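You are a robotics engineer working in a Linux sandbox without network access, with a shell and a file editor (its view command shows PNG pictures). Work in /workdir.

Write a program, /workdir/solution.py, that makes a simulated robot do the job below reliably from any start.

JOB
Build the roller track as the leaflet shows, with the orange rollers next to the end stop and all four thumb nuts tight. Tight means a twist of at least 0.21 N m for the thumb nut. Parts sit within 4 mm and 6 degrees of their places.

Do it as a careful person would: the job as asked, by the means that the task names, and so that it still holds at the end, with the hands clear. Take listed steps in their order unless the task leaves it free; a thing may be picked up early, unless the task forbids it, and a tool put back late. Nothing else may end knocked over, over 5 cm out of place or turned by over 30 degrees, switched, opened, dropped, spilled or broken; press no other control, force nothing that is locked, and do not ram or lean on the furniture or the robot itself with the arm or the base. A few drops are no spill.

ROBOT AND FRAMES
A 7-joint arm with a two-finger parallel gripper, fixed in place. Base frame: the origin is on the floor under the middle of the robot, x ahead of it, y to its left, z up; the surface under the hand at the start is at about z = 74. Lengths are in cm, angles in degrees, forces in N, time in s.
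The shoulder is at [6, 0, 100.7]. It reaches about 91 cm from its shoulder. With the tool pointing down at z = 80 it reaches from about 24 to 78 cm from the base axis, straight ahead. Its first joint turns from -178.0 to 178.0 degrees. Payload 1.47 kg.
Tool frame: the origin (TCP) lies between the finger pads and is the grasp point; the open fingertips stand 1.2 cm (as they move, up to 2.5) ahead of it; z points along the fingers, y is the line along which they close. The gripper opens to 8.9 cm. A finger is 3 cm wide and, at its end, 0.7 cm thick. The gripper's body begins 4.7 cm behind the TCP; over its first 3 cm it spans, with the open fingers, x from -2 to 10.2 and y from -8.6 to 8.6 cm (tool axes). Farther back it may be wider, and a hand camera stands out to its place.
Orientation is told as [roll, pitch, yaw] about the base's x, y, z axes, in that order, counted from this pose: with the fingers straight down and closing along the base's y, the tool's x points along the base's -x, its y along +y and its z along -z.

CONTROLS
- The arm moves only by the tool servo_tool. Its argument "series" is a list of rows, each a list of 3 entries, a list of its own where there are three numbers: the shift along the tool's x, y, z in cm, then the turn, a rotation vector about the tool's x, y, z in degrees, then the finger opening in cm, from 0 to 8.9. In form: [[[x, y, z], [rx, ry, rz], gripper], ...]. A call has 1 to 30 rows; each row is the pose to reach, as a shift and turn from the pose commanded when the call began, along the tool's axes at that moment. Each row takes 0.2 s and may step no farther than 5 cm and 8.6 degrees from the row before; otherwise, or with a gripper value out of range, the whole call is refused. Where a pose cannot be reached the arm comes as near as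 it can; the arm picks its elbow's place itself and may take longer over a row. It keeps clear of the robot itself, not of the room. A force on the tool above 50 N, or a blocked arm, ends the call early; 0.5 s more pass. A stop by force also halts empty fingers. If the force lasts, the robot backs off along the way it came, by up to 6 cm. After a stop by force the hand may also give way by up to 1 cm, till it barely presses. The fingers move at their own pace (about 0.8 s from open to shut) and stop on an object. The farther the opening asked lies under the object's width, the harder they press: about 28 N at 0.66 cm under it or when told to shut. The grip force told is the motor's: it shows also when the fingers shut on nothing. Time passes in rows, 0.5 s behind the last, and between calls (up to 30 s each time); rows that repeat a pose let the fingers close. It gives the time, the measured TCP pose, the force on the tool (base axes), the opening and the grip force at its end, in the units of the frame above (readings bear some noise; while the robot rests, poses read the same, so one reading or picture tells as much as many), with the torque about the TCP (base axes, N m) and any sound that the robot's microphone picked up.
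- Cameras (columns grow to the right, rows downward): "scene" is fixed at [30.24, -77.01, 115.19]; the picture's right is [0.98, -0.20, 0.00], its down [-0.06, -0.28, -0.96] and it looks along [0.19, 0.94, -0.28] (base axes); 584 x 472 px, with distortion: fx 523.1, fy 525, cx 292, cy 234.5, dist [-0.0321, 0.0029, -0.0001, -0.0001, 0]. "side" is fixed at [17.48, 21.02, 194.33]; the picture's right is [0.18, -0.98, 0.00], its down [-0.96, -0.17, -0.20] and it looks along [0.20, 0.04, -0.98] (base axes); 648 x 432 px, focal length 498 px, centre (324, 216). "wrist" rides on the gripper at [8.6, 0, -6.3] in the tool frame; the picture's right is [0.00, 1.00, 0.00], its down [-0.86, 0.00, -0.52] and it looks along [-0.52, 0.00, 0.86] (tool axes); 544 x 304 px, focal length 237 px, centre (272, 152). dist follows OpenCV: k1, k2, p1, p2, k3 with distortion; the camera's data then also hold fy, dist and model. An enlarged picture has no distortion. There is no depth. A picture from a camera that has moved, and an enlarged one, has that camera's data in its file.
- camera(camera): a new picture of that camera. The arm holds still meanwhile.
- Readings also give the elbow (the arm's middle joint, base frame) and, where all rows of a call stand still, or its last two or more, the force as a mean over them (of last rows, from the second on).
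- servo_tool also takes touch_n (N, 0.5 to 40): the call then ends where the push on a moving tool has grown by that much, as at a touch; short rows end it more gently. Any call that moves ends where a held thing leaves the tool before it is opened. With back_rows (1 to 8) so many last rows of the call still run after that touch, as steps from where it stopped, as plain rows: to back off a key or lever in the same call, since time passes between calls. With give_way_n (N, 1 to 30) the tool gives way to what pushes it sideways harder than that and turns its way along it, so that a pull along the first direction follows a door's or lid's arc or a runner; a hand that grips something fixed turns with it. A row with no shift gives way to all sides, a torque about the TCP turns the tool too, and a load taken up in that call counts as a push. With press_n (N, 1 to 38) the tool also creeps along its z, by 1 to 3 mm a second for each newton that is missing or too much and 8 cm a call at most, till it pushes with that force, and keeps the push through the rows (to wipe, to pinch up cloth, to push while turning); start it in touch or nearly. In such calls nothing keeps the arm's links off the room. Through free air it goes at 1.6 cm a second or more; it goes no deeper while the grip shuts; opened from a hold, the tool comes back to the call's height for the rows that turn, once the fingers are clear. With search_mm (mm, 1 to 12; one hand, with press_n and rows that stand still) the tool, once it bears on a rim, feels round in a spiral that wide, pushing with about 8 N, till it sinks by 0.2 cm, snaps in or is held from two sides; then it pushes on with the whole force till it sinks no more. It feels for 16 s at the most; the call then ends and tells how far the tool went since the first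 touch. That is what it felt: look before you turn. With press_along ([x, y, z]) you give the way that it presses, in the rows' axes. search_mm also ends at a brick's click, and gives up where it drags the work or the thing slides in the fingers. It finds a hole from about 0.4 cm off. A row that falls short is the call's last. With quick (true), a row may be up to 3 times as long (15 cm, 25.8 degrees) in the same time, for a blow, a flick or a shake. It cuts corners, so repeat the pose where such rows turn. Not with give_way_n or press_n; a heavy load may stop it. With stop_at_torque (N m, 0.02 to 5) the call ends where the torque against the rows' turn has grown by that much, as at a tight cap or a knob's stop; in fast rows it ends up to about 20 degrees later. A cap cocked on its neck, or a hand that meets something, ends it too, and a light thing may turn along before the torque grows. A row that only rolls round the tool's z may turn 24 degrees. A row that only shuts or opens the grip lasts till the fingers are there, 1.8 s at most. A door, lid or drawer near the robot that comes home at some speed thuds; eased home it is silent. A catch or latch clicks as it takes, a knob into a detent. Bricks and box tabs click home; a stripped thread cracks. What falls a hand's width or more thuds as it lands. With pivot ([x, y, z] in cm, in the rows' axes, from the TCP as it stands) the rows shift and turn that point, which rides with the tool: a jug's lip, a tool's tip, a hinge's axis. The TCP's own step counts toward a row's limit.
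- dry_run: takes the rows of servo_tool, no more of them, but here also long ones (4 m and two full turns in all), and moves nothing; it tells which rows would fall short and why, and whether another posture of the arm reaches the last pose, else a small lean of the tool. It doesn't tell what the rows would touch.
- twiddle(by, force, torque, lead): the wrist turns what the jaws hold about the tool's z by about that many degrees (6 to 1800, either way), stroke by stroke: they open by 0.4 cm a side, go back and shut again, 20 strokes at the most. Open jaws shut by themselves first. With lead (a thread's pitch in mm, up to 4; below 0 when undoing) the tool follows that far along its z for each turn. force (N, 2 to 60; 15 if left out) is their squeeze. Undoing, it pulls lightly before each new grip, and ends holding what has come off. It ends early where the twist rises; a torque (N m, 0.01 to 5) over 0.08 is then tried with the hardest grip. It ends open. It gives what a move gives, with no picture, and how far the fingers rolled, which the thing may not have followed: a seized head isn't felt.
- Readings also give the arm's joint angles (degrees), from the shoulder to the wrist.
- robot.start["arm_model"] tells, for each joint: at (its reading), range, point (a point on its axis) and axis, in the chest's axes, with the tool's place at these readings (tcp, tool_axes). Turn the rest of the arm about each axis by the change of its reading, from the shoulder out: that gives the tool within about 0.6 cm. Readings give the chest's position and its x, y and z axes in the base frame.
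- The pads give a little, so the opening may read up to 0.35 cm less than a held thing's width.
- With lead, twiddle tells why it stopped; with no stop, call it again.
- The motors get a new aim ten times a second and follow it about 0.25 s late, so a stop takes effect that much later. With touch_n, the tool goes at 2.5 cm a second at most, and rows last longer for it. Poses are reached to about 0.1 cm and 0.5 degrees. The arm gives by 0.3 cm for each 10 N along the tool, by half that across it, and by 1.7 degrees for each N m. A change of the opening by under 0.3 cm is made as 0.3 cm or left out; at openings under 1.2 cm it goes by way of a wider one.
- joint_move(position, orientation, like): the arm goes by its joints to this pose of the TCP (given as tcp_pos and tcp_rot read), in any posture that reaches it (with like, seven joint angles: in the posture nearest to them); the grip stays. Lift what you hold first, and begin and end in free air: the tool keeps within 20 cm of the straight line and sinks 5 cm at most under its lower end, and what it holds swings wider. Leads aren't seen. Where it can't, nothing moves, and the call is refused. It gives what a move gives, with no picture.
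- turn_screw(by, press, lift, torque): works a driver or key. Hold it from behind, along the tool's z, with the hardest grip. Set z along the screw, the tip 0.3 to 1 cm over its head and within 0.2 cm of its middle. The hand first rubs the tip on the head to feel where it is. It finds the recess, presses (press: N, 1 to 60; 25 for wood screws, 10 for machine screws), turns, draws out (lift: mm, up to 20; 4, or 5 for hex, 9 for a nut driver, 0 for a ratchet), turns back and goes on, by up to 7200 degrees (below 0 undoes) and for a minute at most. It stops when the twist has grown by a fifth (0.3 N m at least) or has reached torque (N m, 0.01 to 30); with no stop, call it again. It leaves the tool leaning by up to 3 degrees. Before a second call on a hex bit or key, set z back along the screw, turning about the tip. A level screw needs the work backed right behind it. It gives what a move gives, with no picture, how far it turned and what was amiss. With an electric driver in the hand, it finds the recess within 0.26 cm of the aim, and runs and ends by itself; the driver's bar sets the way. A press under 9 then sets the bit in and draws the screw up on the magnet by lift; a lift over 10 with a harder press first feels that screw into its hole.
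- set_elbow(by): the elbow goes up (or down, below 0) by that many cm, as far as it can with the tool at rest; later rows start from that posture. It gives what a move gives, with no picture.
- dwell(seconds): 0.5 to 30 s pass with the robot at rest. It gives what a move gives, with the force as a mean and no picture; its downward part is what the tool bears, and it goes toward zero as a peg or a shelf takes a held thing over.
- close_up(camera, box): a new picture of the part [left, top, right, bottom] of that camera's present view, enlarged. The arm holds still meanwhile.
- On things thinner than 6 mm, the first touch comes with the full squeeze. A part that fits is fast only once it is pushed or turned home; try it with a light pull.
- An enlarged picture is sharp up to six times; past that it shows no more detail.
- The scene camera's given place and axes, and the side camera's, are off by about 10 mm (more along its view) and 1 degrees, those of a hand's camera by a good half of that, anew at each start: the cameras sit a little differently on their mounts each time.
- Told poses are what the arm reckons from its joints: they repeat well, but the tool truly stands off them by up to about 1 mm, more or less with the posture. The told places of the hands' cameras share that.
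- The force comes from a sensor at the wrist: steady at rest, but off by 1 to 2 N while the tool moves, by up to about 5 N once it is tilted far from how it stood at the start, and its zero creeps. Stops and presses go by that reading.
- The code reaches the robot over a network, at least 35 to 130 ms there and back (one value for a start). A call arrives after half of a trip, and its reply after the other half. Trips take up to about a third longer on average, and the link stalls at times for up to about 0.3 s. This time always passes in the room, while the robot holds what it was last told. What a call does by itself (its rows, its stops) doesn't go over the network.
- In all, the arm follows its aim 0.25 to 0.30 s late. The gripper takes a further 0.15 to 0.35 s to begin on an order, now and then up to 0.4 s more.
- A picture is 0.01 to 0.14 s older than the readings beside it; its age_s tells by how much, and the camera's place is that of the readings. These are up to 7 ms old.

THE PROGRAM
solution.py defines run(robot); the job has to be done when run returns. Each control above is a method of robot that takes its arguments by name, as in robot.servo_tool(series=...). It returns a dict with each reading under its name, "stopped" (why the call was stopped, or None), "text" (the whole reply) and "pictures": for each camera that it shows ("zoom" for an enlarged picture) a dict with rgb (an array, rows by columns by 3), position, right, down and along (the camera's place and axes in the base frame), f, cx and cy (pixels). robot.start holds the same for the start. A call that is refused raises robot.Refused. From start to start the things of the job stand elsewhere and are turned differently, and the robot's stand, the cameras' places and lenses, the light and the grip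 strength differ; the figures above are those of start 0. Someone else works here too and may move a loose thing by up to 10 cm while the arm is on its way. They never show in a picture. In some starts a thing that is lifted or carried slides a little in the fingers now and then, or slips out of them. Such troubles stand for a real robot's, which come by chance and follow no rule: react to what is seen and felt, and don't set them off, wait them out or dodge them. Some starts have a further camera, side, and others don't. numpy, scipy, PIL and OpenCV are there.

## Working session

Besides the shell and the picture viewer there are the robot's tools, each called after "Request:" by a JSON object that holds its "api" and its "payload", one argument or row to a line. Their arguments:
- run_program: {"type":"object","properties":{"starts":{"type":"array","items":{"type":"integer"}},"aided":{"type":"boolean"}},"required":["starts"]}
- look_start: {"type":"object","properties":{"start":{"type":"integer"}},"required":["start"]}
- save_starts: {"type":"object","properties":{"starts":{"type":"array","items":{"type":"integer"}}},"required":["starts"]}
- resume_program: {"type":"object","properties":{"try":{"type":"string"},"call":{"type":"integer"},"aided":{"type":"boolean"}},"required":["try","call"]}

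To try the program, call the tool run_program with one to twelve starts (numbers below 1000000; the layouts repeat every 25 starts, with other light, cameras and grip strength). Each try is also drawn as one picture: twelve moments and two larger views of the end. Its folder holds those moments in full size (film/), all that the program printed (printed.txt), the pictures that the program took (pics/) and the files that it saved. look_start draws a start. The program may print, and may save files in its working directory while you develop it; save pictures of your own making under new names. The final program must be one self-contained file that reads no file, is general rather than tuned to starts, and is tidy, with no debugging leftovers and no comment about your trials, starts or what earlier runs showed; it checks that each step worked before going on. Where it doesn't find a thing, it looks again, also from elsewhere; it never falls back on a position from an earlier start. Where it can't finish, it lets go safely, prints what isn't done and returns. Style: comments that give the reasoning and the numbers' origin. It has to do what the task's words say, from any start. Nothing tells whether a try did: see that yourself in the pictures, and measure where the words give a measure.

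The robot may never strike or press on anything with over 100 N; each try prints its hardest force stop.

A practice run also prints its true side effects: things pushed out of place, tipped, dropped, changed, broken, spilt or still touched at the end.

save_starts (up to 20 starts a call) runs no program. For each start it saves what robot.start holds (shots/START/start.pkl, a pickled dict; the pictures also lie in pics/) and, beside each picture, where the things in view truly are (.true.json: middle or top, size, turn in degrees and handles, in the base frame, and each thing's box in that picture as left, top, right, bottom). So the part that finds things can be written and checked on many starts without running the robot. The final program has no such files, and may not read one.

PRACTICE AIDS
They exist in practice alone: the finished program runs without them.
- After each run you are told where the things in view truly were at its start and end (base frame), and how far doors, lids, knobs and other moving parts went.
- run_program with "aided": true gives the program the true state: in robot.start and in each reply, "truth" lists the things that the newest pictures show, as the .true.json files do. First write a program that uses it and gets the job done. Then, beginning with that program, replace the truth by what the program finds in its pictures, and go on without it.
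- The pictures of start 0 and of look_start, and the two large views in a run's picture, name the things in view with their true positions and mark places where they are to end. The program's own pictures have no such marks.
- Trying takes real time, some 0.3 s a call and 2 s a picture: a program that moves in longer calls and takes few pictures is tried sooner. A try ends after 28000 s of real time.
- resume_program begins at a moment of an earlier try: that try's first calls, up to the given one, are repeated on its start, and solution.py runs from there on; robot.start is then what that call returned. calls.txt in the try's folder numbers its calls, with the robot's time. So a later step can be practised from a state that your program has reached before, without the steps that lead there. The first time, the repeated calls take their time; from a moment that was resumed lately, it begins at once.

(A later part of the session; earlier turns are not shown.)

```bash
cd /workdir && cat src/g_job.py src/z_main.py
```

```text
# ---------------------------------------------------------------- the job

THREAD_PITCH = 0.125  # M8
NUT_START = 0.7  # a nut slips on to this height over its seat; there its thread takes
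TIGHT = 0.21  # as asked
SURELY_TIGHT = TIGHT + 0.08  # the readings scatter by 0.02 and their zero drifts by 0.04
PULL_TO = 0.36  # aimed at; by the grip's strength, the pads slip on the nut at 0.3 to 0.6


class Job:
    def __init__(self, robot):
        self.arm = Arm(robot)
        self.bench = Bench(self.arm)
        self.planner = Planner(self.arm, self.bench)
        self.held = None  # the grasp in force
        self.troubles = (Trouble, robot.Refused)

    # -------- getting about

    def load(self):
        return self.held.part.boxes(self.arm.pose @ self.held.hold) if self.held else []

    def aloft(self, pose):
        """The way from a pose to where the hand and its load clear the studs and the leaflet."""
        points = skin(finger_boxes(2) + HAND + (self.held.part.boxes(self.held.hold) if self.held else []), 99)
        rise = max(0, self.bench.plate[2, 3] + STUD_HEIGHT + 1.6 * (not self.held) + 0.7 - apply(pose, points)[:, 2].min())
        way = [pose] + [self.arm.within(shifted(pose, Z * lift)) for lift in (min(rise, 4), rise)]
        way.append(shifted(way[-1], -self.bench.site[:3, 1] * max(0, self.bench.local(way[-1][:3, 3])[1] - 2)))
        return way

    def travel(self, goal):
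        self.arm.raise_elbow()
        way = self.aloft(self.arm.aim)[1:] + self.aloft(goal)[::-1]
        self.arm.move(*way, step=2.5 if self.held else 3.5)

    def park(self):
        self.travel(self.arm.facing(self.bench.site[:3, 3], 50))

    def look(self, target, distance, across=None):
        """Pictures from above.  The fingers hide the picture's lower middle, so a long thing
        is best seen lying across it."""
        arm = self.arm
        arm.raise_elbow()
        if arm.twist > 70:
            self.park()
            arm.unwind(arm.aim)
        swing = 0 if across is None else (bearing(across) - arm.outward(target)) % 180 - 90
        self.travel(arm.facing(target, distance, swing))
        return arm.overview(2)

    def survey(self):
        """Looks over the whole bench; the near row is there because the fingers hide the front."""
        views, site = [], self.bench.site
        self.arm.opening = 0.8
        for x, y in ((36, 4), (0, 4), (-36, 4), (-32, -17), (0, -19), (32, -17)):
            views += self.look(apply(site, [x, y, 0]), 44, site[:3, 0])
        self.bench.locate_leaflet(views)
        for name, place in self.bench.last_seen.items():
            if self.bench.missing(name) and name not in RINGS:
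                self.seek_fallen(name, np.r_[place[:2], self.bench.level + 3.5])  # midway up the track
        self.bench.recognise(views)

    def seek_fallen(self, name, place):
        arm, views, reach = self.arm, [], 10 + SHAPES[name].half[0]
        arm.opening = 8.9  # wide open, the fingers leave the picture's middle free
        for swing, pitch in ((0, 31), (70, 5), (-70, 5)):
            self.travel(arm.facing(place, 15 + reach, swing, pitch))
            views.append(arm.close_up([(frame(place), np.array([reach, reach, 0]))]))
        self.bench.recognise_fallen(name, place, views)

    def follow_track(self):
        """The plate lies loose on the bench, so its place is made sure of before the hand goes
        down to it.  A near view scatters by 0.2; a move is measured from above.  Tells the move."""
        arm, bench, before = self.arm, self.bench, self.bench.plate
        if bench.see_track(arm.overview(), self.load())[1] > 0.25:
            views = self.look(before[:3, 3], 40, before[:3, 0])
            pose, moved = bench.see_track(views, self.load(), anywhere=True)
            if moved == np.inf:
                raise Trouble('the track is not where it was')
            if moved > 0.2:
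                bench.move_track(pose)
        return bench.plate @ inv(before)

    # -------- taking a part

    def find(self, name):
        """The nearest loose part of a kind, sought afresh from close by, and the views of it.  One
        that lies askew is in the way, so it comes first; a toppled one needs room, so it comes last."""
        bench = self.bench
        for _ in range(3):
            if not bench.loose(name):
                break
            known = min(bench.loose(name), key=lambda part: (not part.askew, not part.upright, norm(part.place - self.arm.shoulder)))
            self.arm.opening = GRIPS[name][0] + 1.2
            views = self.look(known.place, 22 + 0.8 * known.shape.half[0], None if name in RINGS else known.pose[:3, 0])
            if not known.askew:
                bench.forget(known)
            bench.recognise(views)
            for part in bench.loose(name):
                if norm(part.place - known.place) < 1.5:
                    return part, views
            if bench.missing():
                break
        raise Trouble(f'the {name} is not where it was')

    def pick(self, grasp, views):
        arm, bench, part = self.arm, self.bench, grasp.part
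        arm.opening = grasp.opening
        self.travel(grasp.start @ inv(grasp.hold) @ frame(-4 * Z))
        view = arm.close_up(part.boxes())
        pose, quality = bench.measure(part, [view])
        if quality < 0.45 or gap(pose, part.pose)[0] > 0.4:
            raise Trouble(f'the {part.name} is no longer where it was')
        likeness = inv(part.pose) @ grasp.start
        part.pose = bench.measure(part, [view] + views)[0]
        grasp.start = part.pose @ likeness
        tool = grasp.taken = grasp.start @ inv(grasp.hold)
        arm.move(tool @ frame(-3.5 * Z))
        arm.move(tool, step=0.4, touch_n=5)
        arm.grip(0)
        self.held, part.askew = grasp, False
        self.confirm_grip()
        # The camera judges changes of the hold better than the hold itself, unless that is far off.
        seen, quality = self.sight_in_hand()
        along = (inv(grasp.hold) @ seen)[0, 3]
        if abs(along) > 0.25 and quality > 0.7:
            grasp.hold = grasp.hold @ frame(along * X)
        if gap(seen, grasp.hold)[0] < 0.35 and quality > 0.45:
            grasp.bias, grasp.quality = inv(seen) @ grasp.hold, quality

    def gripping(self, width):
        return width - 0.45 < self.arm.width < width + 0.35  # the pads give by up to 0.35

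    def confirm_grip(self):
        if not self.gripping(self.held.width):
            raise Trouble(f'the {self.held.part.name} is not in the fingers')

    def sight_in_hand(self):
        """The part's pose in the fingers.  It may slide and turn in the pads' plane, most readily
        downwards.  Left out is what the camera can't tell: a plain part's place along its length
        with no end in sight, and a roller's tilt."""
        arm, grasp, name = self.arm, self.held, self.held.part.name
        view, shape = arm.close_up(self.load()), SHAPES[name]
        pose = view.tool @ grasp.hold @ inv(grasp.bias)
        axes, tilts = pose[:3, :3], name not in ROLLERS
        along = name != 'bar' if tilts else view.shows(apply(pose, [[7.6, 0, 1.2]]))[0]
        leeway, best = ((0.3 if tilts else 0.1) * along, 0.1, 0.3, 0.5 * tilts, 2 * tilts, 0.5), (pose, -1)
        for k, spans in enumerate(([0] * 6, (0, 0, 1.2, 0, 0, 0), (1.5 * along, 0, 1.2, 0, 8 * tilts, 0))):
            if k < 2 or best[1] < 0.75 * grasp.quality:
                fit = refine(shape, search(shape, pose, [view], spans, axes), [view], leeway, axes)
                best = fit if fit[1] > best[1] + 0.08 else best
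        return inv(view.tool) @ best[0], best[1]

    def inspect(self):
        """Brings the hold up to date, in case the part has slid."""
        self.confirm_grip()
        grasp = self.held
        seen, quality = self.sight_in_hand()
        if quality < 0.5 * grasp.quality:
            raise Trouble(f'the {grasp.part.name} has shifted in the fingers')
        distance, angle = gap(seen @ grasp.bias, grasp.hold)
        if distance > 0.08 or angle > 1.5:  # less is the noise of measuring
            grasp.hold = seen @ grasp.bias

    # -------- putting it in

    def tool_over(self, height):
        grasp = self.held
        name = grasp.part.name if grasp.seat in self.bench.seats else None  # only studs let it rock
        return self.planner.tool_for(name, shifted(grasp.end, Z * height), grasp.hold)

    def height(self):
        """How far the held part is over its seat."""
        return (self.arm.pose @ self.held.hold - self.held.end)[2, 3]

    def hover(self, seat):
        self.travel(self.tool_over(seat.rise + 0.7)[0])
        self.held.end = self.follow_track() @ self.held.end
        if gap(self.arm.aim, self.tool_over(seat.rise + 0.7)[0])[0] > 1:
            self.travel(self.tool_over(seat.rise + 0.7)[0])
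        self.inspect()
        self.arm.move(self.tool_over(seat.rise + 0.5)[0])

    def descend(self, lowest, aside=0.0):
        """Down the planned line, until the part touches something."""
        heights = [*np.arange(self.height() - 0.1, lowest, -0.2), lowest, lowest]
        self.arm.follow([shifted(self.tool_over(height)[0], aside) for height in heights], touch_n=5)
        self.confirm_grip()

    def lower(self, seat, lowest):
        """Down to a height over the seat; where the part catches, the hand feels its way on."""
        arm, aside = self.arm, np.zeros(3)
        while True:
            before = self.height()
            self.descend(lowest - 0.4, aside)
            caught = self.height()
            if caught > lowest + 0.2:
                arm.feel(7)
            if seat.name not in ROLLERS:  # a roller that tips as one end catches would seem to have slid
                self.inspect()
            if self.height() > max(lowest + 0.45, caught - 0.3):
                arm.feel(9, search_mm=4)
            elif self.height() < lowest + 0.45:
                return
            aside = (arm.pose - self.tool_over(self.height())[0])[:3, 3] * [1, 1, 0]
            if self.height() > before - 0.2 or norm(aside) > 0.7:  # more than slips and errors explain
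                raise Trouble(f'the {seat.name} does not go in')

    def hook(self, seat, tilt):
        """A tipped part goes onto the studs' threads until it wedges.  Tipping the hand further
        rocks it upright between the fingertips, and friction keeps it so as the hand comes back."""
        grasp, hold, shank = self.held, self.held.hold, seat.rise - THREAD_LENGTH
        self.lower(seat, seat.rise - min(THREAD_PLAY / np.radians(tilt), THREAD_LENGTH) - 0.1)
        for _ in range(2):
            pose = shifted(grasp.end, Z * self.height())
            engaged = min(seat.rise - self.height(), 2 * grasp.part.shape.half[2])
            further = tilt + np.degrees(THREAD_PLAY / engaged) + 1.5  # 1.5 of it springs back
            for way in ((further, THREAD_PLAY), (tilt, 0)):
                tool = self.planner.rocked(seat.name, pose, hold, *way)
                self.arm.follow(self.arm.path([tool], 0.4) + [tool] * 2)
            grasp.hold = inv(tool) @ pose
            self.descend(shank - 1.0)
            if self.height() < shank - 0.6:
                break

    def insert(self, seat):
        self.hover(seat)
        tilt = self.tool_over(seat.rise - 1)[1]
        if tilt > FREE_TILT + 1:
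            self.hook(seat, tilt)
        self.lower(seat, NUT_START * (seat.name == 'nut'))
        self.enter(seat, self.held.part)
        self.release()

    def enter(self, seat, part):
        """Notes that the part is in the seat."""
        seat.part, part.fitted = part, True
        part.pose = shifted(seat.pose, Z * NUT_START * (seat.name == 'nut'))

    def release(self):
        grasp, self.held = self.held, None
        self.arm.let_go(min(grasp.width + 0.6, grasp.opening))

    def set_down(self, tool):
        """Lays the held part down by touch, with the hand at about this pose."""
        arm, grasp = self.arm, self.held
        self.travel(shifted(tool, 2.5 * Z))
        arm.follow([shifted(tool, Z * height) for height in np.arange(2.3, -0.7, -0.2)], touch_n=4)
        grasp.part.pose = arm.pose @ grasp.hold
        self.release()

    def check(self, seat):
        """Measures a fitted part, from afar too if the nearest view leaves doubt.  One that has
        caught on something stands at least 1.2 too high."""
        part = seat.part
        for distance in (0, 22 + 0.8 * part.shape.half[0], 35):
            views = self.look(part.place, distance, part.pose[:3, 0]) if distance else [self.arm.close_up(part.boxes())]
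            screens, axes, along = self.bench.obstacles(part)[1:], part.pose[:3, :3], part.name not in LONG
            pose = search(part.shape, part.pose, views, (0.3 * along, 0.3, 0, 0, 0, 0), axes, screens, 0.1)
            pose, quality = refine(part.shape, pose, views, (0.3 * along, 0.3, 0.5, 0, 0, 0.5), axes, screens)
            error = (inv(part.pose) @ pose)[:3, 3]
            if quality > 0.5 and norm(error[:2]) < 0.4 and abs(error[2]) < 0.6:
                return pose
        self.bench.forget(part)
        seat.part = None
        raise Trouble(f'the {seat.name} is not in its place')

    def fit(self, seat):
        """Fits a part.  One that can't be gripped as its seat needs is first laid better."""
        for _ in range(6):  # a nut on its head may need two moves and two quarter turns
            part, views = self.find(seat.name)
            grasp = self.planner.grasp(part, seat) if part.upright else None
            grasp = grasp or self.planner.errand(part)
            if grasp is None:
                break
            self.pick(grasp, views)
            if grasp.seat is seat:
                self.insert(seat)
                return self.check(seat)
            self.set_down(grasp.end @ inv(grasp.hold))
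        raise Trouble(f'the {seat.name} cannot be gripped as its place needs')

    # -------- the nuts

    def take_hold(self, tools, height):
        """Swings the open hand through these poses and grips the nut.  Gives the force and
        the moment before the grip, which are the sensor's zero in this posture."""
        arm = self.arm
        arm.move(*[shifted(tool, Z * height) for tool in tools])
        zero = arm.force, arm.moment
        arm.grip(0)
        if not self.gripping(GRIPS['nut'][0]):
            raise Trouble('the fingers missed the nut')
        return zero

    def approach(self, seat):
        """Brings the open hand over a nut on its stud.  Gives the stroke and the nut's height."""
        self.arm.opening = NUT_OPENING
        self.travel(shifted(self.planner.stroke(seat)[0], Z) @ frame(-3 * Z))
        self.follow_track()
        height = (self.check(seat) - seat.pose)[2, 3]
        stroke = self.planner.stroke(seat)
        over = shifted(stroke[0], Z) @ frame(-3 * Z)
        if gap(self.arm.aim, over)[0] > 1:  # it took a second look from elsewhere
            self.travel(over)
        return stroke, max(height, 0)

    def run_down(self, seat):
        """Turns the nut down stroke by stroke until it meets the bar."""
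        arm = self.arm
        stroke, height = self.approach(seat)
        sweep, back = 4 * (len(stroke) - 1), stroke[:1]
        for _ in range(int((height / THREAD_PITCH + 2) * 360 / sweep)):  # two turns to spare
            self.take_hold(back, height)
            heights = np.maximum(height - THREAD_PITCH / 90 * np.arange(len(stroke)), 0)
            stopped = arm.follow([shifted(tool, Z * up) for tool, up in zip(stroke, heights)][2::2], stop_at_torque=0.2)
            arm.grip(NUT_OPENING)
            reached = int(np.argmin([gap(arm.pose, tool)[1] for tool in stroke]))
            height, back = heights[reached], stroke[reached:0:-6] + stroke[:1]
            seat.part.pose = shifted(seat.pose, Z * height)
            if stopped and height < 0.15:
                return arm.let_go(NUT_OPENING)
        raise Trouble('the nut does not come down onto the bar')

    def pull_tight(self, seat, least):
        """Turns the nut on in small steps until it bears the twist at rest.  (Moving, it shows
        more than it keeps.)  The pads hold best on its flats, which come by every 45 degrees."""
        arm = self.arm
        stroke, height = self.approach(seat)
        if height > 0.15:
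            raise Trouble('the nut stands off the bar')
        force, moment = self.take_hold(stroke[:1], 0)
        seat.twist = 0
        for tool in stroke[1:]:
            arm.follow([tool] * 4)
            lever = (arm.pose - seat.pose)[:3, 3] / 100  # from the stud to the TCP, in m
            seat.twist = max(seat.twist, (arm.moment - moment + np.cross(lever, arm.force - force))[2])
            if seat.twist > PULL_TO:
                break
        arm.let_go(NUT_OPENING)
        if seat.twist < least:
            raise Trouble(f'the nut bears only {seat.twist:.2f} N m')

    # -------- the whole

    def at_seat(self, margin):
        """Whether the held part is in its seat on the track, or at most this far from clear of it."""
        grasp = self.held
        return (grasp.seat in self.bench.seats
                and gap(self.arm.pose @ grasp.hold, grasp.end)[0] < grasp.seat.rise + margin)

    def withdraw(self):
        """Draws the held part out of its seat.  Tells whether it came."""
        while self.at_seat(1) and self.height() < self.held.seat.rise:
            before = self.height()
            self.arm.follow([self.tool_over(before + 0.3 * k)[0] for k in range(1, 9)], give_way_n=4)
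            self.arm.aim = self.arm.pose
            if self.height() < before + 0.5:
                return False
        return self.gripping(self.held.width)

    def empty_hand(self):
        """Lays a held part back.  One that stays behind at its seat may be in all the same."""
        arm, grasp = self.arm, self.held
        if grasp is not None and self.gripping(grasp.width) and self.withdraw():
            return self.set_down(grasp.taken)
        left_at_seat, self.held = grasp is not None and self.at_seat(2), None
        if left_at_seat:
            self.enter(grasp.seat, grasp.part)
        elif grasp is not None:
            grasp.part.pose = arm.pose @ grasp.hold
            self.bench.forget(grasp.part)
        arm.let_go(max(arm.opening, arm.width + 0.6))
        if left_at_seat:
            with suppress(Trouble):
                self.check(grasp.seat)

    def complete(self, seat):
        if seat.part is None:
            self.fit(seat)
        if seat.name == 'nut':
            self.run_down(seat)
            self.pull_tight(seat, TIGHT)

    def persist(self, step, *arguments):
        """Tries a step up to six times; from the third time on, with the hand set differently."""
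        self.planner.shunned = []
        for attempt in range(6):
            try:
                if attempt:
                    self.empty_hand()
                    if self.bench.leaflet is not None and self.bench.missing():
                        self.survey()
                return step(*arguments)
            except self.troubles as trouble:
                print(f'Trouble: {trouble}')
                self.planner.shunned += [self.arm.aim] * (attempt > 0)
        raise Trouble('six tries at one step have failed')

    def build(self):
        self.persist(self.bench.locate_plate)
        self.persist(self.survey)
        for seat in self.bench.seats:
            self.persist(self.complete, seat)
        for seat in self.bench.seats[-4:]:  # a bar settles as its second nut is done up
            self.persist(self.pull_tight, seat, SURELY_TIGHT)
        self.persist(self.park)

    def abandon(self):
        """Leaves the hand empty and clear of the work, as far as the arm can still do that."""
        with suppress(*self.troubles):
            self.empty_hand()
        with suppress(*self.troubles):
            if self.held is not None:  # it can't be laid back: down onto whatever is under it
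                arm = self.arm
                arm.follow(arm.path([shifted(arm.aim, Z * (self.bench.level - arm.aim[2, 3]))], 0.3), touch_n=4)
                self.release()
            if self.bench.site is not None:
                self.park()

    def undone(self):
        seats = self.bench.seats or leaflet_steps(np.eye(4))
        return [f'fit {seat.name}' if seat.part is None else 'tighten nut' for seat in seats
                if seat.part is None or (seat.name == 'nut' and seat.twist < SURELY_TIGHT)]

    def run(self):
        try:
            self.build()
        except Trouble as trouble:
            print(f'Stopped: {trouble}')
            self.abandon()
        if self.undone():
            print('Not done: ' + ', '.join(self.undone()))
        else:
            print('The track is built; its nuts bear ' + ', '.join(f'{seat.twist:.2f}' for seat in self.bench.seats[-4:]) + ' N m.')


def run(robot):
    Job(robot).run()
```

```bash
cd /workdir && cat tmp/dev.py tmp/x0.py tmp/x4.py tmp/x5.py tmp/inj.py tmp/rep.py tmp/t53.py tmp/sum.py; ls runs | tail -30
```

```text
# ================= development harness
import pickle, time, os, traceback
np.set_printoptions(suppress=True, precision=2, linewidth=200)
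NAMES={'slotted side rail':'rail','guide bar':'bar','steel roller':'steel roller','brake roller':'orange roller','spacer sleeve':'sleeve','end stop':'end stop','thumb nut':'nut'}
import builtins
LOG = open('log.txt', 'w')
def log(*a): builtins.print(*a, file=LOG, flush=True)
def say(*a): log('SAY', *a); builtins.print(*a)
def print(*a): say(f'[{SPY[0].n+BASE[0]}]', *a)
class Spy:
    def __init__(s, robot):
        s.r = robot; s.start = robot.start; s.Refused = robot.Refused; s.n = 0; s.truth = None; s.job = None; s.t = 0
    def __getattr__(s, k):
        f = getattr(s.r, k)
        def call(**kw):
            r = f(**kw); s.n += 1
            if r.get('truth') is not None: s.truth = r['truth']
            if 'tcp_pos' in r:
                s.t = r['time_s']
                P = s.job.bench.plate if s.job else None
                p = np.array(r['tcp_pos']) if P is None else apply(inv(P), r['tcp_pos'])
                o = {a: b for a, b in kw.items() if a not in ('series','position','orientation','like','press_along')}
                extra = [l.split('; the commanded')[0] for l in r['text'].split('\n') if not l.startswith('joints allow') and l.split(':')[0] not in ('time_s','mean force','tcp_pos','tcp_rot','force','moment','gripper_width','grip_force','joint angles','elbow','chest position','chest axes')]
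                log(f"  #{s.n+BASE[0]} t{s.t:.0f} {k[:5]} {len(kw.get('series', []))} {o or ''} p{p} F{r['force']} M{r['moment']} w{r['gripper_width']} g{r['grip_force']} J{np.round(r['joint angles']).astype(int).tolist()}", '|'.join(extra)[:260])
                if 'heard' in r['text']: say(f'[{s.n+BASE[0]}]', [l for l in extra if 'heard' in l])
            return r
        return call
def pv(pose): return f'{pose[:3,3]} {rotvec(pose[:3,:3])}'
def overlay(tag, shape, pose, view):
    im = view.rgb.astype(np.uint8).copy()
    im = cv2.resize(im, None, fx=1.5, fy=1.5)
    for p in view.edges(shape, pose, [])[1]: cv2.circle(im, tuple(((p + 0.5) * 1.5).astype(int)), 1, (0, 255, 0), -1)
    cv2.imwrite(f'ov_{SPY[0].n+BASE[0]:04d}_{tag}.jpg', im[..., ::-1])
def wrapm(cls, name, after=None, before=None):
    f = getattr(cls, name)
    def g(self, *a, **k):
        if before: before(self, *a, **k)
        t = time.process_time()
        r = f(self, *a, **k)
        CPU[0] = time.process_time() - t
        if after: after(self, r, *a, **k)
        return r
    setattr(cls, name, g)
SPY = [None]; LAST = [None]; CPU = [0]; BASE = [0]
wrapm(Arm, 'close_up', lambda s, r, *a: LAST.__setitem__(0, r))
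def true_of(name, place):
    T = [t for t in (SPY[0].truth or []) if NAMES.get(t['name']) == name]
    if not T: return ''
    t = min(T, key=lambda t: norm(np.array(t['centre']) - place))
    return f"TRUE{np.array(t['centre']) - place} yaw{t['yaw']} tilt{t['tilt']}" if norm(np.array(t['centre']) - place) < 3 or name != 'nut' else ''
def _insp(s, r):
    g = s.held; d = inv(g.hold) @ r[0] @ g.bias
    log('INSPECT', g.part.name, pv(d), f'q{r[1]:.2f}', true_of(g.part.name, (LAST[0].tool @ g.hold)[:3,3]))
    overlay('hand', SHAPES[g.part.name], LAST[0].tool @ r[0], LAST[0])
wrapm(Job, 'sight_in_hand', _insp)
def _meas(s, r, part, views, rise=0, **k):
    if len(views) == 1:
        log('MEASURE', part.name, 'fitted' if part.fitted else 'loose', pv(inv(part.pose) @ r[0]), f'q{r[1]:.2f}', true_of(part.name, part.place))
        overlay('seat' if part.fitted else 'hover', part.shape, r[0], views[0])
wrapm(Bench, 'measure', _meas)
wrapm(Bench, 'recognise', lambda s, r, v: log('RECOGNISE', len(s.parts), f'cpu{CPU[0]:.1f}'))
wrapm(Job, 'lower', lambda s, r, seat, lowest: log('LOWER', f'h{s.height():.2f}', (inv(s.held.end) @ s.arm.pose @ s.held.hold)[:2,3]))
def _plan(s, g, part, *a, **k):
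    if g is None: log('PLAN', part.name, 'NONE', f'cpu{CPU[0]:.1f}'); return
    t = inv(g.hold); a = s.arm
    log(f"PLAN {part.name} at {s.bench.local(part.place)} p{np.degrees(np.arcsin(t[2,0])):.0f} tip{apply(t,[0,0,2.5])} r{np.degrees(np.arcsin(np.clip(g.start[2,1],-1,1))):.0f}/{np.degrees(np.arcsin(np.clip(g.end[2,1],-1,1))):.0f} sw{a.swing(g.start@t):.0f}/{a.swing(g.end@t):.0f} o{g.opening} cpu{CPU[0]:.1f}")
wrapm(Planner, 'grasp', _plan)
wrapm(Planner, 'errand', lambda s, g, part: log('ERRAND', part.name, g and (g.start[2,2].round(1), g.end[2,2].round(1), s.bench.local(g.start[:3,3]), s.bench.local(g.end[:3,3])), f'cpu{CPU[0]:.1f}'))
wrapm(Planner, 'stroke', lambda s, r, seat: log('STROKE', 4*(len(r)-1), f'p{np.degrees(np.arcsin(r[0][2,0])):.0f} sw{s.arm.swing(r[0]):.0f} cpu{CPU[0]:.1f}'))
def _complete(s, seat):
    log('====', seat.name, s.bench.local(seat.pose[:3,3])); save(s)
wrapm(Job, 'complete', None, _complete)
def save(job):
    r = job.arm.robot
    st = {k: v for k, v in r.start.items() if k != 'truth'}
    b = job.bench
    d = dict(leaflet=b.leaflet, site=b.site, start=st, arm={k: v for k, v in job.arm.__dict__.items() if k != 'robot'}, plate=b.plate, level=b.level, grooves=b.grooves,
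             parts=[{k: v for k, v in p.__dict__.items() if k != 'shape'} for p in b.parts])
    pickle.dump(d, open(f'state_{r.n + BASE[0]}.pkl', 'wb')); log('STATE', r.n + BASE[0])
def load(robot, path):
    d = pickle.load(open(path, 'rb')); BASE[0] = int(path.split('_')[-1][:-4])
    spy = Spy(robot); spy.start = d['start']; job = Job(spy); spy.job = job; SPY[0] = spy
    job.arm.__dict__.update(d['arm']); b = job.bench; b.plate, b.level = d['plate'], d['level']
    b.grooves = d['grooves'] if 'grooves' in d else [shifted(t[0], Z*1.75) for t in d['tray']]
    for p in d['parts']:
        b.parts.append(Part(p['name'], p['pose'])); b.parts[-1].__dict__.update(p)
    b.site = d.get('site', b.plate); b.leaflet = d.get('leaflet', b.site @ frame((0, 19, -0.8))); job.seats = b.seats = leaflet_steps(b.plate)
    for seat in job.seats:
        for p in b.parts:
            if p.fitted and p.name == seat.name and norm(p.place - seat.pose[:3,3]) < 1.2: seat.part = p
    return job
def guarded(f):
    try: f()
    except Exception as e: say('FAILED', repr(e)); log(traceback.format_exc())
def fresh(robot):
    spy = Spy(robot); job = Job(spy); spy.job = job; SPY[0] = spy
    return job
wrapm(Job, 'hook', lambda s, r, seat, tilt: (log('HOOK', tilt, f'h{s.height():.2f}'),))
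def _fallen0(s, name, place, views): pickle.dump((name, place, [v.__dict__ for v in views], [p.__dict__ for p in s.parts], s.plate, s.site, s.leaflet, s.grooves, s.level, SPY[0].truth), open(f'fallen_{SPY[0].n+BASE[0]}.pkl', 'wb'))
def _fallen(s, r, name, place, views):
    p = s.parts[-1]
    if p.askew:
        say('FALLEN', name, pv(inv(s.site) @ p.pose), true_of(name, p.place), f'cpu{CPU[0]:.0f}')
        for k, v in enumerate(views): overlay(f'fallen{k}', p.shape, p.pose, v)
    else: say('FALLEN none', f'cpu{CPU[0]:.0f}', [(s.local(t['centre']), t['yaw'], t['tilt']) for t in SPY[0].truth or [] if NAMES.get(t['name']) == name and all(norm(np.array(t['centre']) - p.place) > 0.7 for p in s.parts)])
wrapm(Bench, 'recognise_fallen', _fallen, _fallen0)
def _tight(s, r, seat, least): log('TIGHT', s.bench.local(seat.pose[:3,3]), round(seat.twist, 2))
wrapm(Job, 'pull_tight', _tight)

_refine = refine
LASTFIT = [None]
def refine(shape, pose, views, leeway, *a, **k):
    r = _refine(shape, pose, views, leeway, *a, **k); LASTFIT[0] = shape, r, views
    return r
def _track(s, r, views, screens=(), anywhere=False):
    shape, (pose, q), _ = LASTFIT[0]; P = s.plate
    log('TRACK', 'wide' * anywhere, pv(inv(P) @ pose), f'q{q:.2f} max{min(r[1], 99):.2f} cpu{CPU[0]:.1f}')
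    if r[1] > 0.25: overlay('track', shape, pose, views[0])
wrapm(Bench, 'see_track', _track)
wrapm(Bench, 'move_track', lambda s, r, pose: log('MOVED'))
wrapm(Bench, 'locate_leaflet', lambda s, r, v: log('LEAFLET', pv(inv(s.site) @ s.leaflet), LASTFIT[0][1][1]))
_check = Job.check
def check(s, seat):
    part = seat.part
    try: return _check(s, seat)
    finally:
        shape, (pose, q), views = LASTFIT[0]
        log('MEASURE', part.name, 'fitted', pv(inv(part.pose) @ pose), f'q{q:.2f}', len(views), true_of(part.name, part.place))
        overlay('seat', shape, pose, views[0])
Job.check = check
def run(robot):
    guarded(fresh(robot).run)
def inject(job, names, seed, lo=0.3, hi=1.0):
    rng = np.random.default_rng(seed); done = set(); hover = job.hover; arm = job.arm
    def dropping(seat):
        if seat.name not in names or id(seat) in done: return hover(seat)
        done.add(id(seat)); goal = job.tool_over(seat.rise + 0.7)[0]; arm.raise_elbow()
        poses = arm.path(job.aloft(arm.aim)[1:] + job.aloft(goal)[::-1], 2.5)
        k = int(rng.uniform(lo, hi) * len(poses)); share = k / len(poses)
        if k > 24: arm.follow(poses[:k - 24]); poses, k = poses[k - 24:], 24
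        poses = (poses + [poses[-1]] * 5)[:k + 4]; rows = []
        for j, pose in enumerate(poses):
            c = inv(arm.aim) @ pose; rows.append([c[:3, 3].tolist(), rotvec(c[:3, :3]).tolist(), 0.0 if j < k - 1 else job.held.width + 0.7])
        arm.reading = arm.robot.servo_tool(series=rows); arm.aim = arm.pose; arm.opening = job.held.width + 0.7
        arm.reading = arm.robot.dwell(seconds=1)
        say('DROP', seat.name, f'{share:.2f}', job.bench.local((arm.pose @ job.held.hold)[:3, 3]))
        raise Trouble('dropped')
    job.hover = dropping
def seed_of(robot): return int(robot.start['pictures']['wrist']['rgb'].astype(int).sum())

def run(robot):
    job = fresh(robot); inject(job, ('rail',), seed_of(robot), 0.1, 0.8)
    def go():
        job.persist(job.bench.locate_plate); job.persist(job.survey)
        for seat in job.bench.seats[:2]: job.persist(job.complete, seat)
        say('ALL IN')
    guarded(go); job.park()
def run(robot):
    job = load(robot, '/workdir/runs/040_start80/state_139.pkl')
    arm, bench = job.arm, job.bench
    def go():
        job.survey()
        job.persist(job.complete, bench.seats[1]); say('IN')
    guarded(go); job.park()
def inject(job, names, seed, lo=0.3, hi=1.0):
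    rng = np.random.default_rng(seed); done = set(); hover = job.hover; arm = job.arm
    def dropping(seat):
        if seat.name not in names or id(seat) in done: return hover(seat)
        done.add(id(seat)); goal = job.tool_over(seat.rise + 0.7)[0]; arm.raise_elbow()
        poses = arm.path(job.aloft(arm.aim)[1:] + job.aloft(goal)[::-1], 2.5)
        k = int(rng.uniform(lo, hi) * len(poses)); share = k / len(poses)
        if k > 24: arm.follow(poses[:k - 24]); poses, k = poses[k - 24:], 24
        poses = (poses + [poses[-1]] * 5)[:k + 4]; rows = []
        for j, pose in enumerate(poses):
            c = inv(arm.aim) @ pose; rows.append([c[:3, 3].tolist(), rotvec(c[:3, :3]).tolist(), 0.0 if j < k - 1 else job.held.width + 0.7])
        arm.reading = arm.robot.servo_tool(series=rows); arm.aim = arm.pose; arm.opening = job.held.width + 0.7
        arm.reading = arm.robot.dwell(seconds=1)
        say('DROP', seat.name, f'{share:.2f}', job.bench.local((arm.pose @ job.held.hold)[:3, 3]))
        raise Trouble('dropped')
    job.hover = dropping
def seed_of(robot): return int(robot.start['pictures']['wrist']['rgb'].astype(int).sum())
exec(open('/workdir/tmp/lib.py').read())
import re
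class Replay:
    def __init__(s, run):
        s.dir = '/workdir/runs/' + run; s.i = int(run.split('start')[1])
        calls = [l.split() for l in open(s.dir + '/calls.txt') if l[0].isdigit()]
        ups = [int(c[0]) for c in calls if c[3] == 'close_up']
        pics = sorted(glob.glob(s.dir + '/pics/*_zoom.png'), key=lambda f: int(os.path.basename(f).split('_')[0]))
        ups = ups[len(ups) - len(pics):]
        s.pics = dict(zip(ups, pics)); s.log = open(s.dir + '/log.txt').read().split('\n')
        s.width = {int(m[1]): float(m[2]) for l in s.log if (m := re.match(r'  #(\d+) .* w([\d.]+) g', l))}
        s.states = [(s.log[k-1].split('[')[0][5:].strip(), int(l.split()[1])) for k, l in enumerate(s.log) if l.startswith('STATE')]
        s.truth = {}
        for f in glob.glob(f'/workdir/shots/{s.i % 25}/pics/*.true.json'):
            T = json.load(open(f)); T = T if isinstance(T, list) else T['things']
            for t in T:
                if t['name'] in NAMES: s.truth[tuple(t['centre'])] = t
    def job(s, n):
        d = pickle.load(open(f'{s.dir}/state_{n}.pkl', 'rb'))
        class R: start = d['start']; Refused = KeyError
        job = Job(R()); job.arm.__dict__.update(d['arm']); b = job.bench
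        b.plate, b.level, b.grooves = d['plate'], d['level'], d['grooves']
        for p in d['parts']:
            b.parts.append(Part(p['name'], p['pose'])); b.parts[-1].__dict__.update(p)
        b.site = d.get('site', b.plate); b.leaflet = d.get('leaflet', b.site @ frame((0, 19, -0.8))); job.seats = b.seats = leaflet_steps(b.plate); s.arm = job.arm
        for seat in b.seats:
            for p in b.parts:
                if p.fitted and p.name == seat.name and norm(p.place - seat.pose[:3,3]) < 1.2: seat.part = p
        return job
    def view(s, n):
        p = json.load(open(s.pics[n][:-3] + 'json')); p['rgb'] = cv2.imread(s.pics[n])[..., ::-1]
        return View(p, s.arm.mount, s.arm.tool_to_camera, s.width[max(k for k in s.width if k < n)])
    def after(s, n, count): return [s.view(k) for k in sorted(s.pics) if k > n][:count] if 0 else [s.view(k) for k in [k for k in sorted(s.pics) if k > n][:count]]
    def true(s, name, place):
        T = [np.array(t['centre']) for t in s.truth.values() if NAMES[t['name']] == name]
        return min(T, key=lambda c: norm(c - place))
def draw(view, shape, pose, scale=1.5):
    im = cv2.resize(view.rgb.astype(np.uint8), None, fx=scale, fy=scale)
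    for p in view.edges(shape, pose, [])[1]: cv2.circle(im, tuple(((p + 0.5) * scale).astype(int)), 1, (0, 255, 0), -1)
    return im
def show(ims, cols=2, out='/workdir/tmp/g.png'):
    ims = list(ims); h, w = ims[0].shape[:2]; ims = [cv2.resize(i, (w, h)) for i in ims]
    ims += [np.zeros_like(ims[0])] * (-len(ims) % cols)
    cv2.imwrite(out, np.vstack([np.hstack(ims[k:k+cols]) for k in range(0, len(ims), cols)])[..., ::-1])
def inhand(r):
    """(name, hold, [calls]) for each grasp of a run"""
    out=[]; last=0
    for l in r.log:
        if (m:=re.match(r'  #(\d+) ',l)): last=int(m[1])
        if (m:=re.match(r'PLAN (.*) at .* p(\S+) tip\[(.*?)\]',l)):
            name=m[1]; p=float(m[2]); tip=np.array(m[3].split(),float)
            h=min((w[1] for w in holds(name)), key=lambda h: abs(np.degrees(np.arcsin(inv(h)[2,0]))-p)+norm(apply(inv(h),[0,0,2.5])-tip))
            out.append((name,h,[]))
        if l.startswith('INSPECT') and out:
            n=last+1
            if n in r.pics and n not in out[-1][2]: out[-1][2].append(n)
    return [o for o in out if o[2]]
exec(open('/workdir/tmp/rep.py').read())
import time
runs={}
for d in sorted(glob.glob('/workdir/runs/03[378]_start*')): runs[int(d.split('start')[1])%25]=os.path.basename(d)
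for L,run in sorted(runs.items()):
    r=Replay(run); out=[]
    for k in (1,):
        for which,roll in ((0,90),(0,-90),(1,90),(1,-90)):
            job=r.job(r.states[k][1]); b=job.bench
            p=b.loose('rail')[0]
            if which: p.pose=min(r.job(r.states[0][1]).bench.loose('rail'),key=lambda p:norm(p.place-job.arm.shoulder)).pose
            p.pose=frame(np.r_[p.place[:2],b.level+1],p.pose[:3,:3]@rot(X*roll))
            t=time.time(); g=job.planner.errand(p)
            out.append('NONE' if g is None else 'turn' if g.end[2,2]>.5 else f'{b.local(g.end[:3,3])[:2].round()}')
            out[-1]+=f'/{time.time()-t:.0f}s/{sum(job.planner.quarter_turn(p,q) is not None for q in b.free_places(p)) if g is None else ""}'
    print(L,out,flush=True)
st=Planner.strain; S=[]
def strain(s,tools,hand,ob):
    r=st(s,tools,hand,ob); t=tools[0]; j=s.arm.joints_for(t)
    S.append('#' if r<14 else 'r' if min(map(s.arm.spare,tools))<0.3 else 's' if abs(s.arm.swing(t))>140 else 'j' if j is None else 'w' if j[5]<=22 else 'c%d'%np.min([clearances(apply(t,hand),ob) for t in tools],0).argmin()); return r
Planner.strain=strain
from collections import Counter
for L in (3,6,8,11):
    r=Replay(runs[L]); job=r.job(r.states[1][1]); b=job.bench; p=b.loose('rail')[0]
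    p.pose=min(r.job(r.states[0][1]).bench.loose('rail'),key=lambda p:norm(p.place-job.arm.shoulder)).pose
    p.pose=frame(np.r_[p.place[:2],b.level+1],p.pose[:3,:3]@rot(X*90)); S.clear()
    for c,h,d in toppled_holds(p): job.planner.stance(Seat('rail',p.pose,3.3),h,4.2,b.obstacles(p),0,14)
    print(L,b.local(p.place),Counter(S))
import re,glob,sys
import numpy as np
for f in sorted(glob.glob(f'/workdir/runs/{sys.argv[1]}_*/log.txt')):
    L=open(f).read().split('\n'); name=f.split('/')[-2]
    tq=[(float(m[1]),float(m[2])) for l in L if (m:=re.match(r'TRACK .*q([\d.]+) max([\d.]+)',l))]
    ok=[t for t in tq if t[0]>0.4]
    n=lambda s: sum(s in l for l in L)
    print(name,'track',len(tq),'low',len(tq)-len(ok),'wide',n('TRACK wide'),'moved',n('MOVED'),'maxnoise',np.sort([t[1] for t in ok])[-3:],'search',n('search_mm'),'tight',n('TIGHT'),'elbow',n('set_e'),'joint',n('joint'))
    for l in L:
        if (m:=re.match(r'INSPECT (.*?) \[(.*?)\] \[(.*?)\] q([\d.]+)',l)):
            d=np.array(m[2].split(),float); r=np.array(m[3].split(),float)
            if np.linalg.norm(d)>0.27 or abs(r).max()>2.5 or float(m[4])<0.5: print('    ',l[:150])
        if (m:=re.match(r'MEASURE (.*?) fitted \[(.*?)\] \[(.*?)\] q([\d.]+)',l)):
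            d=np.array(m[2].split(),float)
            if np.linalg.norm(d)>0.3 or float(m[4])<0.55: print('    ',l[:150])
038_start52
038_start53
038_start54
038_start55
038_start56
038_start58
038_start59
038_start61
038_start75
038_start76
039_start54
040_start77
040_start80
040_start82
040_start83
040_start85
041_start80
042_start80
043_start100
043_start101
043_start103
043_start104
043_start108
043_start111
044_start100
044_start101
044_start102
044_start104
044_start106
044_start110
```

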